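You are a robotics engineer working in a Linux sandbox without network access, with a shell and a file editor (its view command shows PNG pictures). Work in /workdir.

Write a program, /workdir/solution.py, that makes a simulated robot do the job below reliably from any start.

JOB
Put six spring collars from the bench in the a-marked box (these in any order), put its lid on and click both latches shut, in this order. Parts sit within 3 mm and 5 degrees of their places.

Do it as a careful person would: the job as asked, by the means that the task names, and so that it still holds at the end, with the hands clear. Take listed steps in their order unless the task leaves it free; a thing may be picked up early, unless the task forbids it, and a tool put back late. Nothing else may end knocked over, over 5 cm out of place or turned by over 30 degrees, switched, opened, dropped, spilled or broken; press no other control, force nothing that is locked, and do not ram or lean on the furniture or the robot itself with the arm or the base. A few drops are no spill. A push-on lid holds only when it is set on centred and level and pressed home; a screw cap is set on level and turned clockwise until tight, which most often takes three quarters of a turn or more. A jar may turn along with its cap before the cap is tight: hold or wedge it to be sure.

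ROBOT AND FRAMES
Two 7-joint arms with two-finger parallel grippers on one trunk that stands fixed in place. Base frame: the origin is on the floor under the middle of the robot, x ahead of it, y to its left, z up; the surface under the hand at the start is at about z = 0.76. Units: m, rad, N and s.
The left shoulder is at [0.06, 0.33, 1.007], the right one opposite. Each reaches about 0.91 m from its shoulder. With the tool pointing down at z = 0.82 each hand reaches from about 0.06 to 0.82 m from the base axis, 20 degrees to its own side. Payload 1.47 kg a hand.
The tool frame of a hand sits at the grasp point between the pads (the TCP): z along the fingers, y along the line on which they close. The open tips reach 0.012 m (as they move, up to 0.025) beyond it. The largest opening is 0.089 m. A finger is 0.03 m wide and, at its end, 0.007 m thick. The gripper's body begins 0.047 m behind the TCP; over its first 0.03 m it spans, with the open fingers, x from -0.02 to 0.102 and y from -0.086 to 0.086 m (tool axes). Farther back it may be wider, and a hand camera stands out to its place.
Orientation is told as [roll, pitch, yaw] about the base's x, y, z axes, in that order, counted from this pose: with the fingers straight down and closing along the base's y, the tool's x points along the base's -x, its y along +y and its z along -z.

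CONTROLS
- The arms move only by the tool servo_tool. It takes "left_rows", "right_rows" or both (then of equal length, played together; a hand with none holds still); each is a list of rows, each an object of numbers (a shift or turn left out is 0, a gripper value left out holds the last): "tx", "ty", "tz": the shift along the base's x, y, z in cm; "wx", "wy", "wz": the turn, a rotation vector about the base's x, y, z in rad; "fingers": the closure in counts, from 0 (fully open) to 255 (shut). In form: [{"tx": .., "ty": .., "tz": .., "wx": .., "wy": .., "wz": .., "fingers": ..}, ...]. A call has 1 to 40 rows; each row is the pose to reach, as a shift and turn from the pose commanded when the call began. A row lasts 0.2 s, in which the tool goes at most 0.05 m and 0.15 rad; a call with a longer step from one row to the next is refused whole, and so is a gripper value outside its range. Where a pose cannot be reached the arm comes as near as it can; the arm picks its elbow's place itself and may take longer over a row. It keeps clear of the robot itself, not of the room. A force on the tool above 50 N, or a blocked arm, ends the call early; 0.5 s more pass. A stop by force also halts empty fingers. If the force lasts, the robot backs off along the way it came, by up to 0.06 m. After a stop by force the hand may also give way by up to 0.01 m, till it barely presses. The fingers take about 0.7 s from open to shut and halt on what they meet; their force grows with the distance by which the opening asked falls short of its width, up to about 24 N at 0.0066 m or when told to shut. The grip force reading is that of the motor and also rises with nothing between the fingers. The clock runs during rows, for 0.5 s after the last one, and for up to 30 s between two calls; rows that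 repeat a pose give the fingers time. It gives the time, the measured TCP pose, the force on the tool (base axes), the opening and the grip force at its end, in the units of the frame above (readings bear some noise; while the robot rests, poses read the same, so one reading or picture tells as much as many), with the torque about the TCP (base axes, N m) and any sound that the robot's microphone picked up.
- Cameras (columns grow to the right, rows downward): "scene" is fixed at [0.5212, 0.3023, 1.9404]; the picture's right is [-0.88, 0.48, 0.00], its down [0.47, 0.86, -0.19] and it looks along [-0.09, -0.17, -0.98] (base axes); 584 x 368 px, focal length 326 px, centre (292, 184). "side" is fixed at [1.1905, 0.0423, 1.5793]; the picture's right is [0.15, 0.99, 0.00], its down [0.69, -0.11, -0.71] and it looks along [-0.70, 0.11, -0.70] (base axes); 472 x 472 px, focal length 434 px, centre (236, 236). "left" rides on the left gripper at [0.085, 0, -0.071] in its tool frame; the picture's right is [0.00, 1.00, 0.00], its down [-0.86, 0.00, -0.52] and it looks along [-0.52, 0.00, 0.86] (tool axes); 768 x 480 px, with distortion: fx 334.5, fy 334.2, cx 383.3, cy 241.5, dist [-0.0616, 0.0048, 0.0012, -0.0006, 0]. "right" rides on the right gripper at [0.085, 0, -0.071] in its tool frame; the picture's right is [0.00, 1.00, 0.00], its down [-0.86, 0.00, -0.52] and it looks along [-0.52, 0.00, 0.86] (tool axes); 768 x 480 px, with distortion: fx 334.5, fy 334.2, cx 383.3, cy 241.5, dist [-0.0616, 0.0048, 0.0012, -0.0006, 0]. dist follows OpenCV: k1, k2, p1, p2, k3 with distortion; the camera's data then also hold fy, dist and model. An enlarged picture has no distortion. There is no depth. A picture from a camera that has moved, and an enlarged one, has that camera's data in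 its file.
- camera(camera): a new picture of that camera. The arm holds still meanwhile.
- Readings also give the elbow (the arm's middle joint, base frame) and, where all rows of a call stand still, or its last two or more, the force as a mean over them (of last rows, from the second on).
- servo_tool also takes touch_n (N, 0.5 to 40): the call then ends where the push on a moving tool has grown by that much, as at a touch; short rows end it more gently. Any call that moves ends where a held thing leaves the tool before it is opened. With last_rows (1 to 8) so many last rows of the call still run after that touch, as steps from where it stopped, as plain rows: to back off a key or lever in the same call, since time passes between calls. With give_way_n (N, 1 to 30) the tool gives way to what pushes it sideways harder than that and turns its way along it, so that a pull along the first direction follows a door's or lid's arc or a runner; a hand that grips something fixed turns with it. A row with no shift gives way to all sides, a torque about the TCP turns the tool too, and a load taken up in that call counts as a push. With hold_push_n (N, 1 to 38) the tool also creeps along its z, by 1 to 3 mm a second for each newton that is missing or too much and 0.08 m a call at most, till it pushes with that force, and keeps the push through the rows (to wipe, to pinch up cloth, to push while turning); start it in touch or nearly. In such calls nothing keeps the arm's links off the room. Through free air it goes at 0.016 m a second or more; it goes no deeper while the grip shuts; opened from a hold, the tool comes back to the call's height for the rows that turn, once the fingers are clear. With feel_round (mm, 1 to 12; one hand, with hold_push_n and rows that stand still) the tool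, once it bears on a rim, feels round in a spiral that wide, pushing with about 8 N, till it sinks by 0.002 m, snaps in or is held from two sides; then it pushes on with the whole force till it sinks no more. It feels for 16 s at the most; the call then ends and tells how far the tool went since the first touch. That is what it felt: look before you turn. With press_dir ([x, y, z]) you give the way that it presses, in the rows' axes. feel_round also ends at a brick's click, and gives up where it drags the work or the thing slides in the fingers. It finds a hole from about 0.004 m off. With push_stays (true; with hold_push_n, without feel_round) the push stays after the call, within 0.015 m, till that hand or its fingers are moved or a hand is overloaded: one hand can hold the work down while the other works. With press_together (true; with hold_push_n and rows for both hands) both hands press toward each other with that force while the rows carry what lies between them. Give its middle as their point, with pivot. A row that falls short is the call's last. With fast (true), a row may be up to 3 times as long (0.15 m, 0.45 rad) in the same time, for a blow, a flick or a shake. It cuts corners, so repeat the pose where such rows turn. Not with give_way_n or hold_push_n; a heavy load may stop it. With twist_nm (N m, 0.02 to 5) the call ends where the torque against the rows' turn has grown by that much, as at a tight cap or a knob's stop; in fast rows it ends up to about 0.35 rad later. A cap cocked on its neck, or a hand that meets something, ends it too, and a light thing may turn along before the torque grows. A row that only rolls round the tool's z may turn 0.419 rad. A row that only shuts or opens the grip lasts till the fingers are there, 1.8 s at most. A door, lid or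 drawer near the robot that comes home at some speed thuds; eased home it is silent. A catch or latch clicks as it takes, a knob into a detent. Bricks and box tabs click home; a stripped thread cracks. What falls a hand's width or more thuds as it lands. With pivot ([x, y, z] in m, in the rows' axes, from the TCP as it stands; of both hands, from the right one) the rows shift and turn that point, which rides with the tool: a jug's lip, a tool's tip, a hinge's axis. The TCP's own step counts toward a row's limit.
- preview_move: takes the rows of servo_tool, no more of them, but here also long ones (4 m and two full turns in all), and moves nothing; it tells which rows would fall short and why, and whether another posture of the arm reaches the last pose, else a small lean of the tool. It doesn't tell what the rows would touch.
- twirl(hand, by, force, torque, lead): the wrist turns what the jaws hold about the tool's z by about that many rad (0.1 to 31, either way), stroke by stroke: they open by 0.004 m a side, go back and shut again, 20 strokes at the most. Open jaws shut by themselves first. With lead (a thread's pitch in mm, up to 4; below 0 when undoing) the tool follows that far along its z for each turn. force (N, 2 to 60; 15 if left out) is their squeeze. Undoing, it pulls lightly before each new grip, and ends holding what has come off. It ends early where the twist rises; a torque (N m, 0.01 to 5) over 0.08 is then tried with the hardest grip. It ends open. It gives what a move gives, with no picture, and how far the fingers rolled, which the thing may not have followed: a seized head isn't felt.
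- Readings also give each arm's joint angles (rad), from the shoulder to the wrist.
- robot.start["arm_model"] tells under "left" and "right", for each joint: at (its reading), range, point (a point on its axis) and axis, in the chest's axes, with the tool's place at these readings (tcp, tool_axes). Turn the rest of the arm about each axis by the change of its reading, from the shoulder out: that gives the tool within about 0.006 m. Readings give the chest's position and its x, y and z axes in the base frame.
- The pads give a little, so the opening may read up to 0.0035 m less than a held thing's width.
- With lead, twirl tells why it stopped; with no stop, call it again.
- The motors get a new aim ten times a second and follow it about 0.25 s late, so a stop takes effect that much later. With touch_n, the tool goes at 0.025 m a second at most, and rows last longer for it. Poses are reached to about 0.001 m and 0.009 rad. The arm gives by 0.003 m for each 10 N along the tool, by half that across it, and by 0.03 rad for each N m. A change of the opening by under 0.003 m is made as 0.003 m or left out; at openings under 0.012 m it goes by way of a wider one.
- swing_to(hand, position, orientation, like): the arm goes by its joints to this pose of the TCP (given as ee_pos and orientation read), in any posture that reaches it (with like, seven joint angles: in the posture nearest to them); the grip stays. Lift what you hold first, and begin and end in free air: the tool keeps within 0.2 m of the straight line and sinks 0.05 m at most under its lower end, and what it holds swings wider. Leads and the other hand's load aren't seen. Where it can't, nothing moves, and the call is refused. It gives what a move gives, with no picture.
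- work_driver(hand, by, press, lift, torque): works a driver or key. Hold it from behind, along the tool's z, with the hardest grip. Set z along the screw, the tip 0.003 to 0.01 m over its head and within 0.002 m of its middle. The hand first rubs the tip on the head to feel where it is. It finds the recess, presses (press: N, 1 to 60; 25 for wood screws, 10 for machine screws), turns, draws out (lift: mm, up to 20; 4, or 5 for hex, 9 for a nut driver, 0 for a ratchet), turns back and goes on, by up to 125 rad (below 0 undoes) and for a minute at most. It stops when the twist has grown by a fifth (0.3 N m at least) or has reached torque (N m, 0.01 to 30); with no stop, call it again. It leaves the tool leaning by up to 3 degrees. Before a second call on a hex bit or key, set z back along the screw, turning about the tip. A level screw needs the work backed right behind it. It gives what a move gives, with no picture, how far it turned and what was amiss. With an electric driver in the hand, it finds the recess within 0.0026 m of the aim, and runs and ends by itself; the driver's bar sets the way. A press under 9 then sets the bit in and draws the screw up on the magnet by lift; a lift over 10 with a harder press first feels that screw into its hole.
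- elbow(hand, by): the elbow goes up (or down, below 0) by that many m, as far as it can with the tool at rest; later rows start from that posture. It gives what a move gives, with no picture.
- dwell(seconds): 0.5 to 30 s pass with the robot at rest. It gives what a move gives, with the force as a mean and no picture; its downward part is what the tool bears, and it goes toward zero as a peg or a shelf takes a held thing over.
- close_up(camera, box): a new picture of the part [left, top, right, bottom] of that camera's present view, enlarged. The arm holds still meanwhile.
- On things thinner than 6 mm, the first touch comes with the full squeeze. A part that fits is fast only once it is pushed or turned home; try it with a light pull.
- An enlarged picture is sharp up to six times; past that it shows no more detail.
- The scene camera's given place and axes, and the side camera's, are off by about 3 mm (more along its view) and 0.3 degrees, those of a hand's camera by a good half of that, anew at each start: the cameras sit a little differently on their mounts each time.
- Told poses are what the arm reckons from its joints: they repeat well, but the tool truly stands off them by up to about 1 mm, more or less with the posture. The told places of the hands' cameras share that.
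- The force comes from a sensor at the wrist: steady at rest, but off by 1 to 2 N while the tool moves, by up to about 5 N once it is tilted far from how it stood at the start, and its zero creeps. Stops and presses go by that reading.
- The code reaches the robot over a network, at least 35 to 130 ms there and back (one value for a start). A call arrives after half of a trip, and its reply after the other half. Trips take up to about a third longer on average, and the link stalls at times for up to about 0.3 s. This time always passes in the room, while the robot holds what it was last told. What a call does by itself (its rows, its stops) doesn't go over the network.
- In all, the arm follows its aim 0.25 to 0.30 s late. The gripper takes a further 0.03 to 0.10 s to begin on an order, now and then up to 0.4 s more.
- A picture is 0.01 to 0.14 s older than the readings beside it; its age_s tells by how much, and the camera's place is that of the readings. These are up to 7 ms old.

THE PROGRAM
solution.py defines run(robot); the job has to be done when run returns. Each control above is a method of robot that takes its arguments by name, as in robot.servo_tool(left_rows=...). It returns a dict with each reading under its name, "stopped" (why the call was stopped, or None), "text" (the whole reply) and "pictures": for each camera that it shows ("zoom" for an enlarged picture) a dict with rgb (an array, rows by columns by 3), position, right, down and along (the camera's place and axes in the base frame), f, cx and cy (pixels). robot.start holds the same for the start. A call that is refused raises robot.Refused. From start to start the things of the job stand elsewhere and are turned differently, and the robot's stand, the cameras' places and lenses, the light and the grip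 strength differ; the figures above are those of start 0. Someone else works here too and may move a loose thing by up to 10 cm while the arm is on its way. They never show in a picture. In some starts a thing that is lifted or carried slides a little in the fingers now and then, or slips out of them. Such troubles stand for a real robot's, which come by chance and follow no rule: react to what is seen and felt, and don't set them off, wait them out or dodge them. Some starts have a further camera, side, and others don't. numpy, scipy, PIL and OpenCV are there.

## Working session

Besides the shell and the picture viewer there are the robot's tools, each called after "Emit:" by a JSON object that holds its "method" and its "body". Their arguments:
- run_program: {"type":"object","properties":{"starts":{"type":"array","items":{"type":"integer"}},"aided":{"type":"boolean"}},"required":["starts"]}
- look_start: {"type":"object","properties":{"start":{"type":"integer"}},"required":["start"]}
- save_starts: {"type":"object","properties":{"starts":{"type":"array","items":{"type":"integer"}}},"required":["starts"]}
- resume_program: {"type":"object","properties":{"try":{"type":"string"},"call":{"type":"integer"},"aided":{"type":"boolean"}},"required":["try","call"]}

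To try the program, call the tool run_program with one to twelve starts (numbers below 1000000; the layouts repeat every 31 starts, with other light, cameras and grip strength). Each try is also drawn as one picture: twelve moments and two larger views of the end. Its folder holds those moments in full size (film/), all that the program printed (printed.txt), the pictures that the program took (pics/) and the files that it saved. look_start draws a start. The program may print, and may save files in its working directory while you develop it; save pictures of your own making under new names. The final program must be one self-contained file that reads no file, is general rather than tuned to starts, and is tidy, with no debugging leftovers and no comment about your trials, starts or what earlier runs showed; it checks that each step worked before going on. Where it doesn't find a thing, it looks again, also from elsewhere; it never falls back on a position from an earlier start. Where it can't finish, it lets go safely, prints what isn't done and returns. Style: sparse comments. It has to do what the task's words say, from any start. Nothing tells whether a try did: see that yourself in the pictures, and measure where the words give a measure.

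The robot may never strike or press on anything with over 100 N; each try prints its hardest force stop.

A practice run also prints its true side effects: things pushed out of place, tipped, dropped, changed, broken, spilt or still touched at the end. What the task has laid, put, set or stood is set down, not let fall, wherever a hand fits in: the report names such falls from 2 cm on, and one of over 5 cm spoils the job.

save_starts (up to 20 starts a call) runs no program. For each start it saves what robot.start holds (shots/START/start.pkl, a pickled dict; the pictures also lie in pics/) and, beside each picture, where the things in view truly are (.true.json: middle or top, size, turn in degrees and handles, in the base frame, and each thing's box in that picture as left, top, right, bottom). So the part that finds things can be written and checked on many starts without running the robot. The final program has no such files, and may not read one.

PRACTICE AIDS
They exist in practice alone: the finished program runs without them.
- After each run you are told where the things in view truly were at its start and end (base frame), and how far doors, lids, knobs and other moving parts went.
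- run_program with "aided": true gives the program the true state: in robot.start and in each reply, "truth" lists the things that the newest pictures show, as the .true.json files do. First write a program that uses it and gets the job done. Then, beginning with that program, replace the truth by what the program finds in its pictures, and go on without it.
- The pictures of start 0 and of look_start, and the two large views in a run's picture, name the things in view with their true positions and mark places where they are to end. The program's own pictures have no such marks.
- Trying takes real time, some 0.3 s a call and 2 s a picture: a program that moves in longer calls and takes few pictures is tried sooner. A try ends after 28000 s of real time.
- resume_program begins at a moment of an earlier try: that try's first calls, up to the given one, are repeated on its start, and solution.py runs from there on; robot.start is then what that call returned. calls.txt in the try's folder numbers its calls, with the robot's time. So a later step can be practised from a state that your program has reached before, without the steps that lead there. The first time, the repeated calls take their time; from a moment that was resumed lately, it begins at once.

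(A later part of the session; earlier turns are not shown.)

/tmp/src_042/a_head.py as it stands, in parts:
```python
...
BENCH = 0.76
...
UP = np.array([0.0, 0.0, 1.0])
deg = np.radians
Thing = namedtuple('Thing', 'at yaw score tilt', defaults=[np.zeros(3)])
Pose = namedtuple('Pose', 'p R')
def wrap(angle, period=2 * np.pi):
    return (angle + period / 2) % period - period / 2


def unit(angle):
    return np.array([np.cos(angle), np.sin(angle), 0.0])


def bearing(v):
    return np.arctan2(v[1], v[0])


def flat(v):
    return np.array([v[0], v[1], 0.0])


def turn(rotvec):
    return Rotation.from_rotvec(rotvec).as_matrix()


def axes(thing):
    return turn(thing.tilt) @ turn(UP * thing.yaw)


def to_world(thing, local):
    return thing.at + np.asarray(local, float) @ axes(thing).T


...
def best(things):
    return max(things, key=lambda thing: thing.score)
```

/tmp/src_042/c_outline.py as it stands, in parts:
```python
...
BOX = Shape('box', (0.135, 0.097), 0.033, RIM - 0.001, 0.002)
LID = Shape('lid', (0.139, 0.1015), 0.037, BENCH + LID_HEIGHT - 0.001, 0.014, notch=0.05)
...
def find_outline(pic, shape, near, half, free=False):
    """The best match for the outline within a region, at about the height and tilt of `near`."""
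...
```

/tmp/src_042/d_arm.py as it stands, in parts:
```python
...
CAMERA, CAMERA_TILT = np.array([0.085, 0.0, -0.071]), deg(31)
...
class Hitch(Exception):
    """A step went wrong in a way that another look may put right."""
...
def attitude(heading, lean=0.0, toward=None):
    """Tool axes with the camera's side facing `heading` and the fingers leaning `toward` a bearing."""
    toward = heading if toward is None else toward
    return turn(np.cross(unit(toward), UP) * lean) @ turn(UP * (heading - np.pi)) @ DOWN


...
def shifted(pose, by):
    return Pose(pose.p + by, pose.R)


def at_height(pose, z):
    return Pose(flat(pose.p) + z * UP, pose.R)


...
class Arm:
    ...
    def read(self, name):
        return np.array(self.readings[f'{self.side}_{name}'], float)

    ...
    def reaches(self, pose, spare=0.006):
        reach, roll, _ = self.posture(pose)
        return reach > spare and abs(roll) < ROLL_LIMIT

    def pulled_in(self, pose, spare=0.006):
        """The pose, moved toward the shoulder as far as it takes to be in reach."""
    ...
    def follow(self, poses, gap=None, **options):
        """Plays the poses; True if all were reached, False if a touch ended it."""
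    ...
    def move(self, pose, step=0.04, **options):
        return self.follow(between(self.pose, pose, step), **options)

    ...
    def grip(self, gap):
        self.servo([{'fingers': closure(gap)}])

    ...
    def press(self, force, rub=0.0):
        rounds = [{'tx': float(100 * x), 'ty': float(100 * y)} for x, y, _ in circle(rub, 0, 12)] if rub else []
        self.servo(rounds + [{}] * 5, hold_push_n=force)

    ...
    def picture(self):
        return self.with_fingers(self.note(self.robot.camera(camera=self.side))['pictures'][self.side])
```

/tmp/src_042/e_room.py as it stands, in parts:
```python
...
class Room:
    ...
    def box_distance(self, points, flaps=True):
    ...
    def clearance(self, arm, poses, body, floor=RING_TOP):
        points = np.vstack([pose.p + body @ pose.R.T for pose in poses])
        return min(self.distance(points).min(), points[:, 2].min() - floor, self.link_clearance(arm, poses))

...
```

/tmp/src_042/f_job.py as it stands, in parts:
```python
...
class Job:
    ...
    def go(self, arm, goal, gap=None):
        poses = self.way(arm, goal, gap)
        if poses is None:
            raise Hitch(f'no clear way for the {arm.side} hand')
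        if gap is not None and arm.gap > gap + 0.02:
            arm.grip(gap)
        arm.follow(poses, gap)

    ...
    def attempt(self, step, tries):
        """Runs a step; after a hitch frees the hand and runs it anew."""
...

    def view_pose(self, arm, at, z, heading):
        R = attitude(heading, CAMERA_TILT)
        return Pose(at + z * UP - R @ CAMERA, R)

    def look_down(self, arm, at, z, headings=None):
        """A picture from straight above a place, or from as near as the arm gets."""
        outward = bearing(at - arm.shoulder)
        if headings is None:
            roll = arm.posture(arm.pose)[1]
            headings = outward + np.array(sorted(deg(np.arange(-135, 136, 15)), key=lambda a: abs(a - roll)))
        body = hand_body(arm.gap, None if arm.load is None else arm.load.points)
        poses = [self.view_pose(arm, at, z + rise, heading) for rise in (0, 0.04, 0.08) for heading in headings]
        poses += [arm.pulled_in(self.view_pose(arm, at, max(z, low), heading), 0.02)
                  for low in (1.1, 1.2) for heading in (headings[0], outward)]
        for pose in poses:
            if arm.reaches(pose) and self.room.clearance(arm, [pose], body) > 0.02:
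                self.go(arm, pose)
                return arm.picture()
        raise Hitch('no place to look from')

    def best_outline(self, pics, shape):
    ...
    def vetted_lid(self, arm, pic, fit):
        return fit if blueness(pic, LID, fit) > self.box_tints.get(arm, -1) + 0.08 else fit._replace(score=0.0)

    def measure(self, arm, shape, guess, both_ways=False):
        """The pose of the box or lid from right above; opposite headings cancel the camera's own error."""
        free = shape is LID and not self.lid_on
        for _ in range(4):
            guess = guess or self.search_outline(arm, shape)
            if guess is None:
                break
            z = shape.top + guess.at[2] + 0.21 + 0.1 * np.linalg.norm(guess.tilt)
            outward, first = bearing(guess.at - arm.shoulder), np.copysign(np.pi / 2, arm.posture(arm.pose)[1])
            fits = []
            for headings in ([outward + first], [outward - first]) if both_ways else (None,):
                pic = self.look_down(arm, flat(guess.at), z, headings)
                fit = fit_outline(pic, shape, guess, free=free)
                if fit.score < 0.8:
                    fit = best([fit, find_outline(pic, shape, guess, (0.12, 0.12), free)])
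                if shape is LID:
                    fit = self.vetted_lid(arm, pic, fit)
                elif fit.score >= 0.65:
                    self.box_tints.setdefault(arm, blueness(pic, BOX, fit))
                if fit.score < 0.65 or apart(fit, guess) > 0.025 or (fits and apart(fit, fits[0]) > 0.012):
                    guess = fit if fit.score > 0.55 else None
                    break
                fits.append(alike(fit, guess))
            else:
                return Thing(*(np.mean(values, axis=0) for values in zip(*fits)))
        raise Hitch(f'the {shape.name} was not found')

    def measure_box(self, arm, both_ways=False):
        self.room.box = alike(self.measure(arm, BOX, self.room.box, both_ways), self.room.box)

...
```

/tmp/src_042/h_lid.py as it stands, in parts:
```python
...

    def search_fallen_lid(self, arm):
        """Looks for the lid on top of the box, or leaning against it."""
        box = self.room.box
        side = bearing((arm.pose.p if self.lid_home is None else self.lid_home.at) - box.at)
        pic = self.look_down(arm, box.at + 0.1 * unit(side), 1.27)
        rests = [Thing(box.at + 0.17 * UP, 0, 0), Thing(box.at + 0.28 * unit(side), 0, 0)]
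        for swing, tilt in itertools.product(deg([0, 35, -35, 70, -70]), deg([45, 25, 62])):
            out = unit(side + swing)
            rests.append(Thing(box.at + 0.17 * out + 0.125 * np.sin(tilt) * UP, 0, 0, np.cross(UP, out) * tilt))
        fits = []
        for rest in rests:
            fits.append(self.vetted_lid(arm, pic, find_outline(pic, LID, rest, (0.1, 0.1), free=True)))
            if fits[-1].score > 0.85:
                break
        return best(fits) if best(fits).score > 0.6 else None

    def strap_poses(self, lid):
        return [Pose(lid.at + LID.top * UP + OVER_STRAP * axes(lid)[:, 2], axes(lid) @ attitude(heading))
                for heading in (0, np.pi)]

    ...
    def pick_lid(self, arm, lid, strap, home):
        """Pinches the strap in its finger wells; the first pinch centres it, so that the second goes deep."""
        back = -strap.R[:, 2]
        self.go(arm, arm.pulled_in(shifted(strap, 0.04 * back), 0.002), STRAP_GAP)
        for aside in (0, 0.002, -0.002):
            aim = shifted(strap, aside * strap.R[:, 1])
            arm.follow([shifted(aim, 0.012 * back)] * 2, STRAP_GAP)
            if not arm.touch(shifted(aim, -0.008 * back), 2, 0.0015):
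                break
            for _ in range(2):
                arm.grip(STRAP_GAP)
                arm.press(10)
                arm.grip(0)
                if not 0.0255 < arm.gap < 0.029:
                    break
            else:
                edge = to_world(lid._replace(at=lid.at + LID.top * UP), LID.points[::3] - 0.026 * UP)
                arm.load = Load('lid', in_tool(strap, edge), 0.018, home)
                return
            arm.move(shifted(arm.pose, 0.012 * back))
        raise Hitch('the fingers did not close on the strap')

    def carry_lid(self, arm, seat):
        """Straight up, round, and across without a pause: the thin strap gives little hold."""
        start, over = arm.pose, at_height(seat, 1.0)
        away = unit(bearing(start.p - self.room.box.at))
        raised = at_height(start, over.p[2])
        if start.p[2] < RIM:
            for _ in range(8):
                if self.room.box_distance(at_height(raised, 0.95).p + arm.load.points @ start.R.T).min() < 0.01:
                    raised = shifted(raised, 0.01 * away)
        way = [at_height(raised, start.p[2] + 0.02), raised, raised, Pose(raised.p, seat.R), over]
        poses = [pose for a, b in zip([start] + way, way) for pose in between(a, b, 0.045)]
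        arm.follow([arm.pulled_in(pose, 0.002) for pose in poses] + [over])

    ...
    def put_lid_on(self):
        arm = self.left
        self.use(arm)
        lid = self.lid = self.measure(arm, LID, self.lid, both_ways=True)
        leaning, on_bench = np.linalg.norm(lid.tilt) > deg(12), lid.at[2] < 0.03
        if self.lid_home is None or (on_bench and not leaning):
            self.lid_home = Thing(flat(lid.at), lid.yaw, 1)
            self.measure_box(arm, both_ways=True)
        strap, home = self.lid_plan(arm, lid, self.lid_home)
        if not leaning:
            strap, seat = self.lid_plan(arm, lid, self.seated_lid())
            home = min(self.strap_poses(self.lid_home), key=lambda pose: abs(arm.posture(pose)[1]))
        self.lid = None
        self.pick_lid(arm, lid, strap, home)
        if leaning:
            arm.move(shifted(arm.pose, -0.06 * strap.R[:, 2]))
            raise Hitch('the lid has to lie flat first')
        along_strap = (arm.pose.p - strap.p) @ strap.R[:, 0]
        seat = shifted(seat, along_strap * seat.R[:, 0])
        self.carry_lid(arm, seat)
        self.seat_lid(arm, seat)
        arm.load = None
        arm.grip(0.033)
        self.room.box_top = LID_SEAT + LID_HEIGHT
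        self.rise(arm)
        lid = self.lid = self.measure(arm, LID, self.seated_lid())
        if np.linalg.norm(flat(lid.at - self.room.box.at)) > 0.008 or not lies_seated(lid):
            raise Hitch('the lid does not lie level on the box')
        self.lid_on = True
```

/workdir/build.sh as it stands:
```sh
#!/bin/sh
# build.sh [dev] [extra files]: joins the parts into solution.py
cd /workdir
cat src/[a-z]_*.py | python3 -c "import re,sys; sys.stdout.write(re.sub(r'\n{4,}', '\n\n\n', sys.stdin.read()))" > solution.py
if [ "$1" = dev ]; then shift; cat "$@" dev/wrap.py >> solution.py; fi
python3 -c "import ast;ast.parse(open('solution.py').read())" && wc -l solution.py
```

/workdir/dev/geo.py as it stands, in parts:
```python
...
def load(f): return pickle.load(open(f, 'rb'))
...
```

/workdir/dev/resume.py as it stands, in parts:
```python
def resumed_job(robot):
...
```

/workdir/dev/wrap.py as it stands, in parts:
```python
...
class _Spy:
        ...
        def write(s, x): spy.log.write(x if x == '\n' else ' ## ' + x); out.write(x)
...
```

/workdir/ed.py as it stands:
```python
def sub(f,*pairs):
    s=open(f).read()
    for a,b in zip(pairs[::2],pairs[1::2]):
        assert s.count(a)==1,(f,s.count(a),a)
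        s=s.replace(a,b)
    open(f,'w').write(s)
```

View /tmp/a.png

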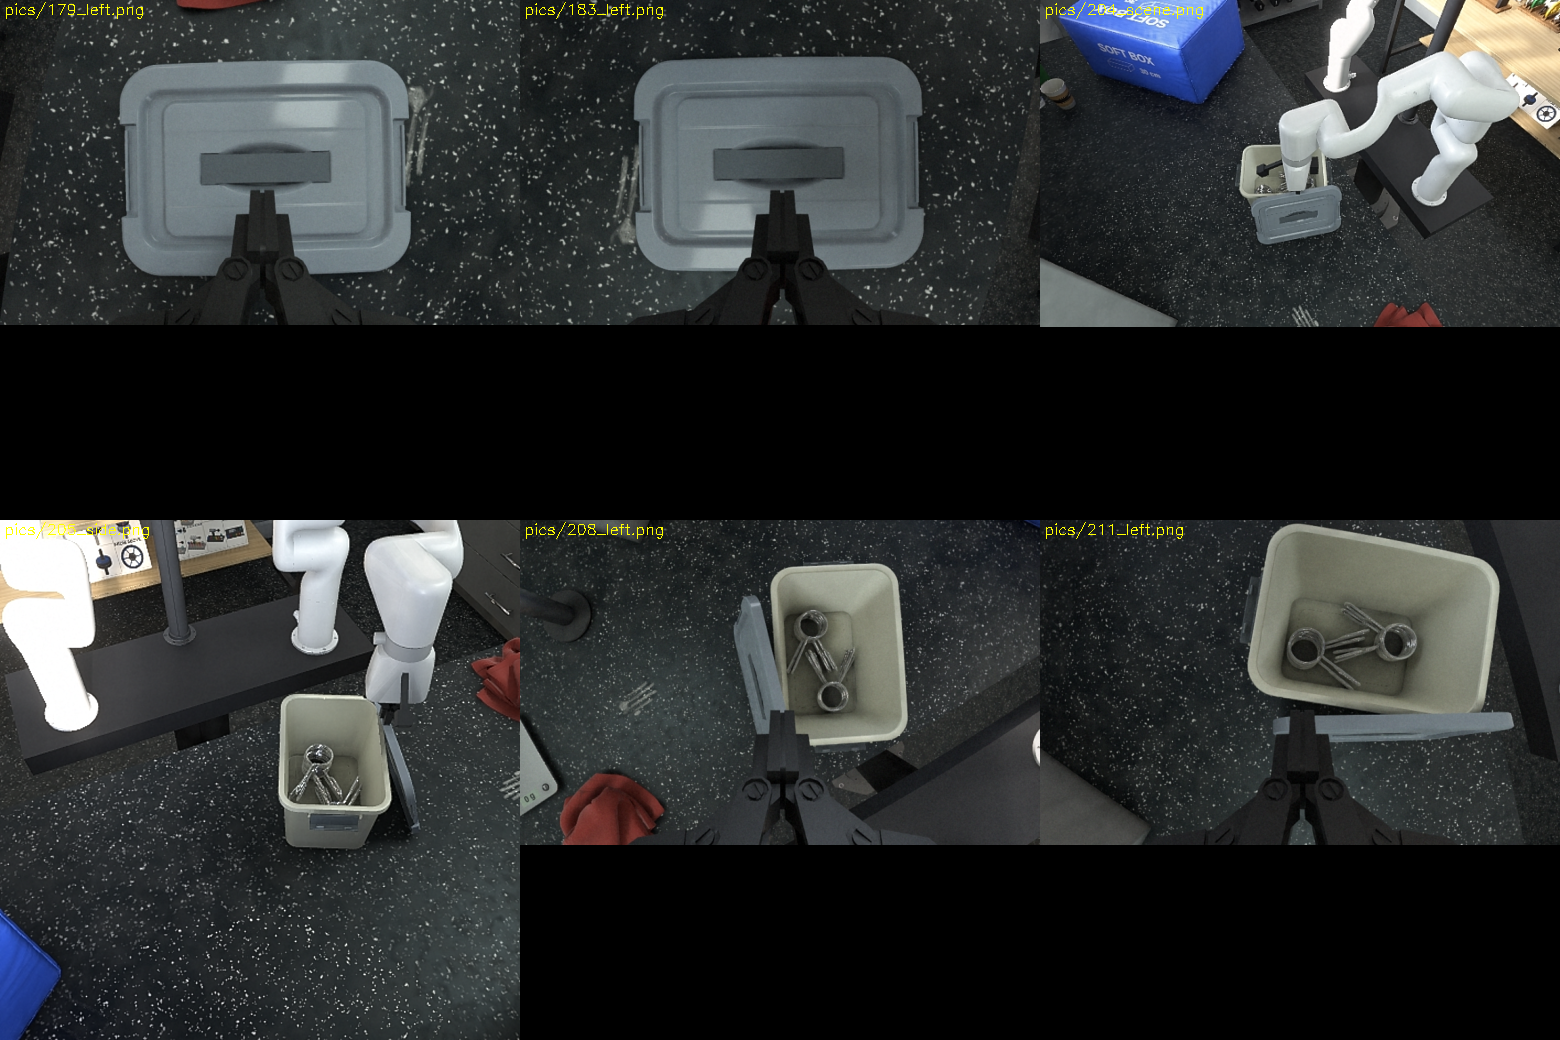

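```bash
cd /workdir && python - <<'E'
from ed import sub
sub('src/f_job.py', '''    def view_pose(self, arm, at, z, heading):
        R = attitude(heading, CAMERA_TILT)
        return Pose(at + z * UP - R @ CAMERA, R)

    def look_down(self, arm, at, z, headings=None):
        """A picture from straight above a place, or from as near as the arm gets."""
        outward = bearing(at - arm.shoulder)
''', '''    def look_down(self, arm, at, z, headings=None, slant=np.zeros(3)):
        """A picture from above a place, or from as near as the arm gets; `slant` tips the view."""
        def view_pose(z, heading):
            R = turn(slant) @ attitude(heading, CAMERA_TILT)
            return Pose(at + z * UP - R @ CAMERA, R)
        outward = bearing(at - arm.shoulder)
''', '''        poses = [self.view_pose(arm, at, z + rise, heading) for rise in (0, 0.04, 0.08) for heading in headings]
        poses += [arm.pulled_in(self.view_pose(arm, at, max(z, low), heading), 0.02)
                  for low in (1.1, 1.2) for heading in (headings[0], outward)]
        for pose in poses:
            if arm.reaches(pose) and self.room.clearance(arm, [pose], body) > 0.02:
                self.go(arm, pose)
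                return arm.picture()
        raise Hitch('no place to look from')
''', '''        poses = [view_pose(z + rise, heading) for rise in (0, 0.04, 0.08) for heading in headings]
        poses += [arm.pulled_in(view_pose(max(z, low), heading), 0.02)
                  for low in (1.1, 1.2) for heading in (headings[0], outward)]
        clear = (pose for pose in poses if arm.reaches(pose) and self.room.clearance(arm, [pose], body) > 0.02)
        for pose in itertools.islice(clear, 4):
            way = self.way(arm, pose)
            if way is not None:
                arm.follow(way)
                return arm.picture()
        raise Hitch('no place to look from')

    def look_at(self, arm, shape, thing, headings=None):
        """A picture of the box or lid from within 25 degrees of face-on."""
        tilt = np.linalg.norm(thing.tilt)
        slant = thing.tilt * (1 - deg(25) / max(tilt, deg(25)))
        eye = thing.at + shape.top * UP + turn(slant) @ UP * (0.21 + 0.1 * tilt)
        return self.look_down(arm, flat(eye), eye[2], headings, slant)
''', '''        """The pose of the box or lid from right above; opposite headings cancel the camera's own error."""
''', '''        """The pose of the box or lid from close by; opposite headings cancel the camera's own error."""
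''', '''            z = shape.top + guess.at[2] + 0.21 + 0.1 * np.linalg.norm(guess.tilt)
''', '', '''                pic = self.look_down(arm, flat(guess.at), z, headings)
''', '''                pic = self.look_at(arm, shape, guess, headings)
''')
s=open('src/h_lid.py').read()
a=s.index('    def search_fallen_lid'); b=s.index('    def strap_poses')
s=s[:a]+'''    def leaning_lid(self, side, tilt):
        """About how the lid would stand against the box on that side."""
        box, out = self.room.box, unit(side)
        wall = (to_world(box, BOX.points) - box.at) @ out
        centre = box.at + (wall.max() + 0.1 * np.cos(tilt)) * out + (0.115 * np.sin(tilt) - 0.01) * UP
        return Thing(centre, 0, 0, np.cross(UP, out) * tilt)

    def fallen_lid_fits(self, arm):
        """Looks from above for the lid on the box or beside it, then aslant for one that stands steeply."""
        box = self.room.box
        side = bearing((arm.pose.p if self.lid_home is None else self.lid_home.at) - box.at)
        walls = sorted(box.yaw + deg(np.arange(0, 360, 45)), key=lambda wall: abs(wrap(wall - side)))[:4]
        pic = self.look_down(arm, box.at + 0.1 * unit(side), 1.27)
        rests = [Thing(box.at + 0.17 * UP, 0, 0), Thing(box.at + 0.28 * unit(side), 0, 0)]
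        for rest in rests + [self.leaning_lid(wall, tilt) for wall in walls for tilt in deg([45, 25])]:
            yield self.vetted_lid(arm, pic, find_outline(pic, LID, rest, (0.1, 0.1), free=True))
        for view in (side, side - deg(40), side + deg(40)):
            with suppress(Hitch):
                pic = self.look_at(arm, LID, self.leaning_lid(view, deg(65)))
                for rest in [self.leaning_lid(wall, tilt) for wall in walls for tilt in deg([72, 55])]:
                    yield self.vetted_lid(arm, pic, find_outline(pic, LID, rest, (0.1, 0.1), free=True))

    def search_fallen_lid(self, arm):
        fits = []
        for fit in self.fallen_lid_fits(arm):
            fits.append(fit)
            if best(fits).score > 0.85 - 0.005 * len(fits):
                break
        return best(fits) if best(fits).score > 0.6 else None

'''+s[b:]
open('src/h_lid.py','w').write(s)
sub('src/h_lid.py', '''                arm.press(10)
                arm.grip(0)
''', '''                arm.press(10 if strap.R[2, 2] < -0.7 else 5)
                arm.grip(0)
''', '''    def carry_lid(self, arm, seat):
''', '''    def lay_lid_flat(self, arm, lid):
        """Draws the foot of a leaning lid out over the bench, so that it can only fall flatter."""
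        out, poses = unit(bearing(axes(lid)[:, 2])), [arm.pose]
        for share in np.linspace(1, 0, 12):
            pose = Pose(poses[-1].p, turn(lid.tilt * (share - 1)) @ arm.pose.R)
            edge = arm.load.points @ pose.R.T
            pose = at_height(pose, BENCH - 0.008 - edge[:, 2].min())
            while self.room.box_distance(pose.p + np.vstack([edge * k for k in (1, 0.8, 0.6)])).min() < 0.005:
                pose = shifted(pose, 0.003 * out)
            poses.append(pose)
        arm.follow(poses[1:])
        arm.load = arm.load._replace(home=shifted(poses[-1], -0.008 * UP))

    def carry_lid(self, arm, seat):
''', '''            arm.move(shifted(arm.pose, -0.06 * strap.R[:, 2]))
''', '''            if to_world(lid, LID.points)[:, 2].min() < 0.02:
                self.lay_lid_flat(arm, lid)
            else:
                arm.move(shifted(arm.pose, -0.06 * strap.R[:, 2]))
''')
E
sed -n '/def pick_lid/,/def lay_lid_flat/p' src/h_lid.py
cat > dev/r_lean.py <<'E'
def run(robot):
    job = resumed_job(robot); job.working = job.left
    job.room.box = Thing(np.array([0.543, 0.105, 0]), deg(-26), 1); job.lid_home = Thing(np.array([0.549, 0.443, 0]), deg(15), 1)
    job.left.move(at_height(job.left.pose, 1.05))
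    job.measure_box(job.left)
    _m = job.measure
    def measure(arm, shape, guess, both_ways=False):
        t = _m(arm, shape, guess, both_ways); print(shape.name, (t.at + shape.top * UP).round(4), np.degrees(t.yaw).round(1), np.degrees(t.tilt).round(1), round(t.score, 2)); return t
    job.measure = measure
    try:
        job.attempt(job.put_lid_on, 4)
    except Unfinished:
        print('Not done')
E
./build.sh dev dev/resume.py dev/r_lean.py; sed -n 188,196p runs/042_start128/calls.txt | tr '\n' ';'
```

```text
    def pick_lid(self, arm, lid, strap, home):
        """Pinches the strap in its finger wells; the first pinch centres it, so that the second goes deep."""
        back = -strap.R[:, 2]
        self.go(arm, arm.pulled_in(shifted(strap, 0.04 * back), 0.002), STRAP_GAP)
        for aside in (0, 0.002, -0.002):
            aim = shifted(strap, aside * strap.R[:, 1])
            arm.follow([shifted(aim, 0.012 * back)] * 2, STRAP_GAP)
            if not arm.touch(shifted(aim, -0.008 * back), 2, 0.0015):
                break
            for _ in range(2):
                arm.grip(STRAP_GAP)
                arm.press(10 if strap.R[2, 2] < -0.7 else 5)
                arm.grip(0)
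                if not 0.0255 < arm.gap < 0.029:
                    break
            else:
                edge = to_world(lid._replace(at=lid.at + LID.top * UP), LID.points[::3] - 0.026 * UP)
                arm.load = Load('lid', in_tool(strap, edge), 0.018, home)
                return
            arm.move(shifted(arm.pose, 0.012 * back))
        raise Hitch('the fingers did not close on the strap')

    def lay_lid_flat(self, arm, lid):
1539 solution.py
188 330.7 s servo_tool;189 330.8 s camera;190 331.3 s preview_move;191 333.7 s servo_tool;192 333.8 s camera;193 334.2 s preview_move;194 338.2 s servo_tool;195 338.3 s camera;196 338.7 s camera;
```

```bash
cd /workdir && ls && ls src dev && wc -l src/* && cat build.sh && cat src/h_lid.py
```

```text
build.sh
dev
ed.py
mg.py
mont.py
pics
runs
shots
solution.py
src
start0
summ.py
summ2.py
dev:
base.py
ex1.py
ex2.py
ex3.py
ex4.py
ex5.py
ex6.py
ex7.py
ex8.py
geo.py
r_l1.py
r_latch.py
r_lean.py
r_lid.py
r_nocorr.py
r_x1.py
r_x2.py
r_x3.py
r_x4.py
r_x5.py
resume.py
t_blue.py
t_box.py
t_col.py
t_free.py
t_latch.py
t_latch2.py
t_m.py
t_mask.py
t_moved.py
t_out.py
t_plan.py
t_seat.py
t_sl2.py
t_slide.py
t_tint.py
top.py
tv.py
wrap.py

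src:
a_head.py
b_vision.py
c_outline.py
d_arm.py
e_room.py
f_job.py
g_collars.py
h_lid.py
i_latch.py
z_run.py
   81 src/a_head.py
  160 src/b_vision.py
  138 src/c_outline.py
  219 src/d_arm.py
   75 src/e_room.py
  231 src/f_job.py
  227 src/g_collars.py
  137 src/h_lid.py
  163 src/i_latch.py
   25 src/z_run.py
 1456 total
#!/bin/sh
# build.sh [dev] [extra files]: joins the parts into solution.py
cd /workdir
cat src/[a-z]_*.py | python3 -c "import re,sys; sys.stdout.write(re.sub(r'\n{4,}', '\n\n\n', sys.stdin.read()))" > solution.py
if [ "$1" = dev ]; then shift; cat "$@" dev/wrap.py >> solution.py; fi
python3 -c "import ast;ast.parse(open('solution.py').read())" && wc -l solution.py

    # -------- lid

    def leaning_lid(self, side, tilt):
        """About how the lid would stand against the box on that side."""
        box, out = self.room.box, unit(side)
        wall = (to_world(box, BOX.points) - box.at) @ out
        centre = box.at + (wall.max() + 0.1 * np.cos(tilt)) * out + (0.115 * np.sin(tilt) - 0.01) * UP
        return Thing(centre, 0, 0, np.cross(UP, out) * tilt)

    def fallen_lid_fits(self, arm):
        """Looks from above for the lid on the box or beside it, then aslant for one that stands steeply."""
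        box = self.room.box
        side = bearing((arm.pose.p if self.lid_home is None else self.lid_home.at) - box.at)
        walls = sorted(box.yaw + deg(np.arange(0, 360, 45)), key=lambda wall: abs(wrap(wall - side)))[:4]
        pic = self.look_down(arm, box.at + 0.1 * unit(side), 1.27)
        rests = [Thing(box.at + 0.17 * UP, 0, 0), Thing(box.at + 0.28 * unit(side), 0, 0)]
        for rest in rests + [self.leaning_lid(wall, tilt) for wall in walls for tilt in deg([45, 25])]:
            yield self.vetted_lid(arm, pic, find_outline(pic, LID, rest, (0.1, 0.1), free=True))
        for view in (side, side - deg(40), side + deg(40)):
            with suppress(Hitch):
                pic = self.look_at(arm, LID, self.leaning_lid(view, deg(65)))
                for rest in [self.leaning_lid(wall, tilt) for wall in walls for tilt in deg([72, 55])]:
                    yield self.vetted_lid(arm, pic, find_outline(pic, LID, rest, (0.1, 0.1), free=True))

    def search_fallen_lid(self, arm):
        fits = []
        for fit in self.fallen_lid_fits(arm):
            fits.append(fit)
            if best(fits).score > 0.85 - 0.005 * len(fits):
                break
        return best(fits) if best(fits).score > 0.6 else None

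    def strap_poses(self, lid):
        return [Pose(lid.at + LID.top * UP + OVER_STRAP * axes(lid)[:, 2], axes(lid) @ attitude(heading))
                for heading in (0, np.pi)]

    def seated_lid(self):
        return self.room.box._replace(at=self.room.box.at + (LID_SEAT - BENCH) * UP)

    def lid_plan(self, arm, lid, goal):
        """The hand's poses on the strap where the lid lies and at its goal, with the least roll of the wrist."""
        pairs = [pair for pair in zip(self.strap_poses(lid), self.strap_poses(alike(goal, lid)))
                 if arm.reaches(pair[0], 0.002)]
        if not pairs:
            raise Hitch('the lid is out of reach')
        return min(pairs, key=lambda pair: max(abs(arm.posture(pose)[1]) for pose in pair))

    def pick_lid(self, arm, lid, strap, home):
        """Pinches the strap in its finger wells; the first pinch centres it, so that the second goes deep."""
        back = -strap.R[:, 2]
        self.go(arm, arm.pulled_in(shifted(strap, 0.04 * back), 0.002), STRAP_GAP)
        for aside in (0, 0.002, -0.002):
            aim = shifted(strap, aside * strap.R[:, 1])
            arm.follow([shifted(aim, 0.012 * back)] * 2, STRAP_GAP)
            if not arm.touch(shifted(aim, -0.008 * back), 2, 0.0015):
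                break
            for _ in range(2):
                arm.grip(STRAP_GAP)
                arm.press(10 if strap.R[2, 2] < -0.7 else 5)
                arm.grip(0)
                if not 0.0255 < arm.gap < 0.029:
                    break
            else:
                edge = to_world(lid._replace(at=lid.at + LID.top * UP), LID.points[::3] - 0.026 * UP)
                arm.load = Load('lid', in_tool(strap, edge), 0.018, home)
                return
            arm.move(shifted(arm.pose, 0.012 * back))
        raise Hitch('the fingers did not close on the strap')

    def lay_lid_flat(self, arm, lid):
        """Draws the foot of a leaning lid out over the bench, so that it can only fall flatter."""
        out, poses = unit(bearing(axes(lid)[:, 2])), [arm.pose]
        for share in np.linspace(1, 0, 12):
            pose = Pose(poses[-1].p, turn(lid.tilt * (share - 1)) @ arm.pose.R)
            edge = arm.load.points @ pose.R.T
            pose = at_height(pose, BENCH - 0.008 - edge[:, 2].min())
            while self.room.box_distance(pose.p + np.vstack([edge * k for k in (1, 0.8, 0.6)])).min() < 0.005:
                pose = shifted(pose, 0.003 * out)
            poses.append(pose)
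        arm.follow(poses[1:])
        arm.load = arm.load._replace(home=shifted(poses[-1], -0.008 * UP))

    def carry_lid(self, arm, seat):
        """Straight up, round, and across without a pause: the thin strap gives little hold."""
        start, over = arm.pose, at_height(seat, 1.0)
        away = unit(bearing(start.p - self.room.box.at))
        raised = at_height(start, over.p[2])
        if start.p[2] < RIM:
            for _ in range(8):
                if self.room.box_distance(at_height(raised, 0.95).p + arm.load.points @ start.R.T).min() < 0.01:
                    raised = shifted(raised, 0.01 * away)
        way = [at_height(raised, start.p[2] + 0.02), raised, raised, Pose(raised.p, seat.R), over]
        poses = [pose for a, b in zip([start] + way, way) for pose in between(a, b, 0.045)]
        arm.follow([arm.pulled_in(pose, 0.002) for pose in poses] + [over])

    def seat_lid(self, arm, seat):
        """Presses the lid down; if it stays perched, rubs it round till it drops in."""
        if arm.touch(shifted(seat, -0.008 * UP), 3, 0.003) and arm.pose.p[2] < seat.p[2] + 0.012:
            for rub in (0, 0.003, 0.0045):
                arm.press(10, rub)
                if abs(arm.pose.p[2] - seat.p[2] + PRESSED_IN) < 0.003:
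                    return
        raise Hitch('the lid did not drop into its seat')

    def put_lid_on(self):
        arm = self.left
        self.use(arm)
        lid = self.lid = self.measure(arm, LID, self.lid, both_ways=True)
        leaning, on_bench = np.linalg.norm(lid.tilt) > deg(12), lid.at[2] < 0.03
        if self.lid_home is None or (on_bench and not leaning):
            self.lid_home = Thing(flat(lid.at), lid.yaw, 1)
            self.measure_box(arm, both_ways=True)
        strap, home = self.lid_plan(arm, lid, self.lid_home)
        if not leaning:
            strap, seat = self.lid_plan(arm, lid, self.seated_lid())
            home = min(self.strap_poses(self.lid_home), key=lambda pose: abs(arm.posture(pose)[1]))
        self.lid = None
        self.pick_lid(arm, lid, strap, home)
        if leaning:
            if to_world(lid, LID.points)[:, 2].min() < 0.02:
                self.lay_lid_flat(arm, lid)
            else:
                arm.move(shifted(arm.pose, -0.06 * strap.R[:, 2]))
            raise Hitch('the lid has to lie flat first')
        along_strap = (arm.pose.p - strap.p) @ strap.R[:, 0]
        seat = shifted(seat, along_strap * seat.R[:, 0])
        self.carry_lid(arm, seat)
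        self.seat_lid(arm, seat)
        arm.load = None
        arm.grip(0.033)
        self.room.box_top = LID_SEAT + LID_HEIGHT
        self.rise(arm)
        lid = self.lid = self.measure(arm, LID, self.seated_lid())
        if np.linalg.norm(flat(lid.at - self.room.box.at)) > 0.008 or not lies_seated(lid):
            raise Hitch('the lid does not lie level on the box')
        self.lid_on = True
```

```bash
cd /workdir && cat src/a_head.py src/d_arm.py src/e_room.py
```

```text
"""Packs six spring collars into the box, puts its lid on and clicks both latches shut."""
import itertools
from collections import namedtuple
from contextlib import suppress

import cv2
import numpy as np
from scipy import ndimage
from scipy.spatial import cKDTree
from scipy.spatial.transform import Rotation

BENCH = 0.76
RIM = 0.937
LID_HEIGHT = 0.016
LID_SEAT = 0.925
HINGE_OUT, HINGE_Z = 0.138, 0.922
RING, RING_TOP = 0.027, 0.782
COUNT = 6

UP = np.array([0.0, 0.0, 1.0])
deg = np.radians

Thing = namedtuple('Thing', 'at yaw score tilt', defaults=[np.zeros(3)])
Pose = namedtuple('Pose', 'p R')


def wrap(angle, period=2 * np.pi):
    return (angle + period / 2) % period - period / 2


def unit(angle):
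    return np.array([np.cos(angle), np.sin(angle), 0.0])


def bearing(v):
    return np.arctan2(v[1], v[0])


def flat(v):
    return np.array([v[0], v[1], 0.0])


def turn(rotvec):
    return Rotation.from_rotvec(rotvec).as_matrix()


def axes(thing):
    return turn(thing.tilt) @ turn(UP * thing.yaw)


def to_world(thing, local):
    return thing.at + np.asarray(local, float) @ axes(thing).T


def to_local(thing, points):
    return (np.asarray(points, float) - thing.at) @ axes(thing)


def yaw_and_tilt(R):
    axis = np.cross(UP, R[:, 2])
    tilt = axis / max(np.linalg.norm(axis), 1e-9) * np.arctan2(np.linalg.norm(axis), R[2, 2])
    return bearing(turn(-tilt) @ R[:, 0]), tilt


def apart(a, b):
    return np.linalg.norm(a.at - b.at)


def coincide(a, b, within):
    return apart(a, b) < within and abs(wrap(a.yaw - b.yaw, np.pi)) < within / 0.2


def alike(thing, old):
    """The same oblong, told with the yaw nearest to the one it had."""
    return thing if old is None else thing._replace(yaw=old.yaw + wrap(thing.yaw - old.yaw, np.pi))


def best(things):
    return max(things, key=lambda thing: thing.score)




# ---------------------------------------------------------------- arms

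DOWN = np.diag([-1.0, 1.0, -1.0])
OPEN = 0.0888
CAMERA, CAMERA_TILT = np.array([0.085, 0.0, -0.071]), deg(31)
UPPER_ARM, FOREARM, WRIST_OFFSET, WRIST_BACK = 0.2977, 0.3512, 0.076, 0.247
ROLL_LIMIT = 2.98


class Hitch(Exception):
    """A step went wrong in a way that another look may put right."""


class Slipped(Hitch):
    pass


Load = namedtuple('Load', 'name points least_gap home')


def attitude(heading, lean=0.0, toward=None):
    """Tool axes with the camera's side facing `heading` and the fingers leaning `toward` a bearing."""
    toward = heading if toward is None else toward
    return turn(np.cross(unit(toward), UP) * lean) @ turn(UP * (heading - np.pi)) @ DOWN


def heading_and_lean(R):
    return yaw_and_tilt(R * [1, -1, -1])


def shifted(pose, by):
    return Pose(pose.p + by, pose.R)


def at_height(pose, z):
    return Pose(flat(pose.p) + z * UP, pose.R)


def between(a, b, step=0.04, long_way=False):
    """Evenly spaced poses from just after a up to b."""
    (heading_a, lean_a), (heading_b, lean_b) = heading_and_lean(a.R), heading_and_lean(b.R)
    swing = wrap(heading_b - heading_a)
    swing -= long_way * np.copysign(2 * np.pi, swing)
    n = max(np.linalg.norm(b.p - a.p) / step, np.hypot(swing, np.linalg.norm(lean_b - lean_a)) / 0.135, 1)
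    return [Pose(a.p + (b.p - a.p) * k, turn(lean_a + (lean_b - lean_a) * k) @ attitude(heading_a + swing * k))
            for k in np.linspace(0, 1, int(np.ceil(n - 1e-6)) + 1)[1:]]


def closure(gap):
    return int(np.clip(round((OPEN - gap) / 0.00035), 0, 255)) if gap else 255


def tip_reach(gap):
    return np.interp(gap, [0, 0.031, 0.045, 0.06, 0.075, OPEN], [0.0242, 0.0246, 0.0233, 0.0212, 0.0172, 0.012])


def hand_pieces(gap, grown=0.0, step=0.015):
    """Point clouds of the hand's convex pieces in tool axes, fingers first."""
    tip, pad = tip_reach(gap), gap / 2
    knuckle = (-0.036 - 0.3 * gap, -0.012, 0.012, 0.01, 0.051 + 0.42 * gap)
    sections = [
        ((tip, -0.015, 0.015, pad, pad + 0.007), (tip - 0.011, -0.015, 0.015, pad, pad + 0.007)),
        ((tip - 0.011, -0.015, 0.015, pad, pad + 0.013), (tip - 0.042, -0.015, 0.015, pad, pad + 0.013)),
        ((tip - 0.042, -0.012, 0.012, pad, pad + 0.013), knuckle),
        (knuckle, (-0.085, -0.012, 0.012, 0.01, 0.05)),
        ((-0.045, -0.026, 0.026, 0, 0.052), (-0.15, -0.038, 0.038, 0, 0.046)),
        ((-0.082, -0.057, -0.03, 0, 0.018), (-0.118, -0.057, -0.03, 0, 0.018)),
        ((-0.066, 0.075, 0.109, 0, 0.015), (-0.098, 0.075, 0.109, 0, 0.015)),
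        ((-0.15, -0.04, 0.04, 0, 0.053), (-0.19, -0.04, 0.04, 0, 0.053))]
    pieces = []
    for near, far in sections:
        cuts = np.linspace(near, far, 2 + int((near[0] - far[0]) / step)) + grown * np.array([0, -1, 1, -1, 1])
        cuts[0, 0] += grown
        cloud = np.array([(x, y, z) for z, x0, x1, y0, y1 in cuts
                          for x in np.linspace(x0, x1, 1 + round(0.03 / step))
                          for y in np.linspace(y0, y1, 2 + int(0.75 * (y1 - y0) / step))])
        pieces += [cloud, cloud * [1, -1, 1]]
    return pieces


class Arm:
    def __init__(self, robot, readings, side):
        self.robot, self.readings, self.side = robot, readings, side
        self.sign = 1 if side == 'left' else -1
        self.shoulder = np.add(robot.start['chest position'], robot.start['arm_model'][side]['point'][0])
        self.load = None
        self.clicked = False

    def read(self, name):
        return np.array(self.readings[f'{self.side}_{name}'], float)

    @property
    def pose(self):
        return Pose(self.read('ee_pos'), Rotation.from_euler('xyz', self.read('orientation')).as_matrix() @ DOWN)

    @property
    def gap(self):
        return float(self.read('finger_gap'))

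    def note(self, reply):
        self.readings.update(reply)
        self.clicked |= 'heard: click' in reply['text']
        return reply

    def posture(self, pose):
        """Spare reach, wrist roll and elbow for a pose, with the elbow up."""
        z = pose.R[:, 2]
        flange = ahead = pose.p - WRIST_BACK * z - self.shoulder
        spares = []
        for _ in range(3):
            across = ahead - (ahead @ z) * z
            across = across / np.linalg.norm(across)
            wrist = flange - WRIST_OFFSET * across
            far = np.linalg.norm(wrist)
            spares.append(UPPER_ARM + FOREARM - far)
            bend = np.arccos(min(1, (FOREARM**2 + far**2 - UPPER_ARM**2) / (2 * FOREARM * far)))
            rise = np.arcsin(wrist[2] / far) - bend
            ahead = np.cos(rise - deg(12.75)) * unit(bearing(wrist)) + np.sin(rise - deg(12.75)) * UP
        elbow = self.shoulder + wrist - FOREARM * (np.cos(rise) * unit(bearing(wrist)) + np.sin(rise) * UP)
        return min(spares), np.arctan2(across @ pose.R[:, 1], across @ pose.R[:, 0]), elbow

    def spare(self, pose):
        return self.posture(pose)[0]

    def reaches(self, pose, spare=0.006):
        reach, roll, _ = self.posture(pose)
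        return reach > spare and abs(roll) < ROLL_LIMIT

    def pulled_in(self, pose, spare=0.006):
        """The pose, moved toward the shoulder as far as it takes to be in reach."""
        for _ in range(6):
            lack = spare - self.spare(pose)
            if lack <= 0:
                break
            pose = shifted(pose, unit(bearing(self.shoulder - pose.p + WRIST_BACK * pose.R[:, 2])) * (lack + 0.0005))
        return pose

    def roll_allows(self, start, poses, present):
        rolls = np.unwrap([self.posture(pose)[1] for pose in [start, *poses]])
        if present:
            joint = self.sign * self.read('joint angles')[6]
            rolls += joint + wrap(rolls[0] - joint) - rolls[0]
        return abs(rolls[-1]) < ROLL_LIMIT + 0.1 and abs(rolls).max() < max(abs(rolls[0]), ROLL_LIMIT) + 0.2

    def rows(self, poses, gap=None):
        here, rows, last = self.pose, [], np.zeros(3)
        for pose in poses:
            spin = Rotation.from_matrix(pose.R @ here.R.T).as_rotvec()
            other_way = spin * (1 - 2 * np.pi / max(np.linalg.norm(spin), 1e-9))
            last = min(spin, other_way, key=lambda v: np.linalg.norm(v - last))
            row = dict(zip(('tx', 'ty', 'tz', 'wx', 'wy', 'wz'), map(float, (*(100 * (pose.p - here.p)), *last))))
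            rows.append(row if gap is None else {**row, 'fingers': closure(gap)})
        return rows

    def servo(self, rows, **options):
        reply = self.note(self.robot.servo_tool(**{f'{self.side}_rows': rows}, **options))
        if self.load is not None and self.gap < self.load.least_gap:
            name, self.load = self.load.name, None
            raise Slipped(f'the {name} slipped from the fingers')
        return reply

    def previews(self, poses):
        keep = np.unique(np.linspace(0, len(poses) - 1, min(len(poses), 30)).round().astype(int))
        reply = self.robot.preview_move(**{f'{self.side}_rows': self.rows([poses[k] for k in keep])})
        return 'fall short' not in reply['text']

    def follow(self, poses, gap=None, **options):
        """Plays the poses; True if all were reached, False if a touch ended it."""
        while poses:
            here, part = self.pose, []
            for pose in poses:
                steps = between(part[-1] if part else here, pose, 0.046)
                if part and (len(part) + len(steps) > 40 or Rotation.from_matrix(pose.R @ here.R.T).magnitude() > 2.6):
                    break
                part, poses = part + steps, poses[1:]
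            reply = self.servo(self.rows(part, gap), **options)
            if not reply['stopped'] and not options and 0.005 < np.linalg.norm(self.pose.p - part[-1].p) < 0.03:
                reply = self.servo(self.rows(between(self.pose, part[-1], 0.01), gap), **options)
            if reply['stopped'] and 'touch_n' in options:
                return False
            if reply['stopped'] or np.linalg.norm(self.pose.p - part[-1].p) > 0.012:
                raise Hitch(f'the {self.side} hand was held up on its way')
        return True

    def move(self, pose, step=0.04, **options):
        return self.follow(between(self.pose, pose, step), **options)

    def touch(self, pose, force, step=0.002):
        """Goes toward the pose; True if it met something on the way."""
        return not self.move(pose, step, touch_n=force)

    def set_down(self, poses, expected):
        """Lowers the load till it bears; a touch well above the expected height is tried again."""
        self.follow(poses, touch_n=2.5)
        for _ in range(4):
            z = self.pose.p[2]
            if z < expected + 0.008 or not self.touch(poses[-1], 3, 0.004) or z - self.pose.p[2] < 0.005:
                break

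    def grip(self, gap):
        self.servo([{'fingers': closure(gap)}])

    def raise_elbow(self):
        sag = self.posture(self.pose)[2][2] - self.read('elbow')[2]
        if sag > 0.03:
            self.note(self.robot.elbow(hand=self.side, by=float(sag)))

    def press(self, force, rub=0.0):
        rounds = [{'tx': float(100 * x), 'ty': float(100 * y)} for x, y, _ in circle(rub, 0, 12)] if rub else []
        self.servo(rounds + [{}] * 5, hold_push_n=force)

    def with_fingers(self, pic):
        here = self.pose
        return {**pic, 'fingers': [here.p + piece @ here.R.T for piece in hand_pieces(self.gap, 0.002)[:10]]}

    def picture(self):
        return self.with_fingers(self.note(self.robot.camera(camera=self.side))['pictures'][self.side])


# ---------------------------------------------------------------- keeping clear

COLLAR_BODY = np.vstack([COIL[::3, ::2].reshape(-1, 3), HANDLES[:, ::2].reshape(-1, 3)])
LINK_RADIUS = 0.052


class Room:
    """What is known of the things on the bench, and ways for a hand between them."""

    def __init__(self, blocked):
        self.blocked = cKDTree(blocked[:, :2]) if len(blocked) else None
        self.box, self.box_top = None, RIM
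        self.collars = []

    def box_distance(self, points, flaps=True):
        if self.box is None:
            return points[:, 2] - self.box_top
        x, y, z = (local := to_local(self.box, points)).T
        wall = BOX.outside(local) + np.interp(z, [BENCH, 0.9, 0.915], [0.014, 0.008, -0.004])
        out, low = (0.16, 0.895) if flaps else (0.142, 0.914)
        latch = np.max([abs(x) - out, abs(y) - 0.05, low - z], axis=0)
        return np.maximum(np.minimum(wall, latch), z - self.box_top)

    def block_distance(self, points):
        if self.blocked is None:
            return np.ones(len(points))
        beside = self.blocked.query(points[:, :2], distance_upper_bound=0.12)[0]
        return np.maximum(beside - 0.015, points[:, 2] - 1.07)

    def distance(self, points):
        return np.minimum(self.box_distance(points), self.block_distance(points))

    def collar_distance(self, points, collars):
        low = points[points[:, 2] < RING_TOP + 0.03]
        if not len(low) or not collars:
            return 0.03
        return cKDTree(np.vstack([to_world(collar, COLLAR_BODY) for collar in collars])).query(low)[0].min()

    def link_clearance(self, arm, poses):
        centres = []
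        for pose in poses:
            flange, elbow = pose.p - WRIST_BACK * pose.R[:, 2], arm.posture(pose)[2]
            centres += [pose.p - 0.2 * pose.R[:, 2], *np.linspace(flange, elbow, 7)]
        return self.distance(np.array(centres)).min() - LINK_RADIUS

    def clearance(self, arm, poses, body, floor=RING_TOP):
        points = np.vstack([pose.p + body @ pose.R.T for pose in poses])
        return min(self.distance(points).min(), points[:, 2].min() - floor, self.link_clearance(arm, poses))

    def routes(self, arm, start, goal, body, present=False):
        """Ways from start to goal: up, across and down, or else straight. `body` is the hand and load in tool axes."""
        ends = min(self.clearance(arm, [pose], body) for pose in (start, goal))
        margin = min(0.025, ends - 0.25 * abs(ends) - 0.001)
        level = min(max(start.p[2], goal.p[2]), 1.0)
        for z in (level, *(z for z in (0.88, 0.94, 1.0, 1.05, 1.12, 1.18) if z > level + 0.01), BENCH):
            a, b = (at_height(pose, max(z, pose.p[2])) for pose in (start, goal))
            for long_way in (False, True):
                poses = between(a, b, long_way=long_way)
                if a.p[2] > start.p[2] + 0.002:
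                    poses = between(start, a) + [a] + poses
                if b.p[2] > goal.p[2] + 0.002:
                    poses = poses + [b] + between(b, goal)
                poses = [arm.pulled_in(pose, min(0.006, arm.spare(goal))) for pose in poses]
                if arm.roll_allows(start, poses, present) and self.clearance(arm, poses, body) > margin:
                    yield poses


def hand_body(gap, load=None):
    return np.vstack(hand_pieces(gap) + ([] if load is None else [load]))


def in_tool(pose, points):
    return (points - pose.p) @ pose.R
```

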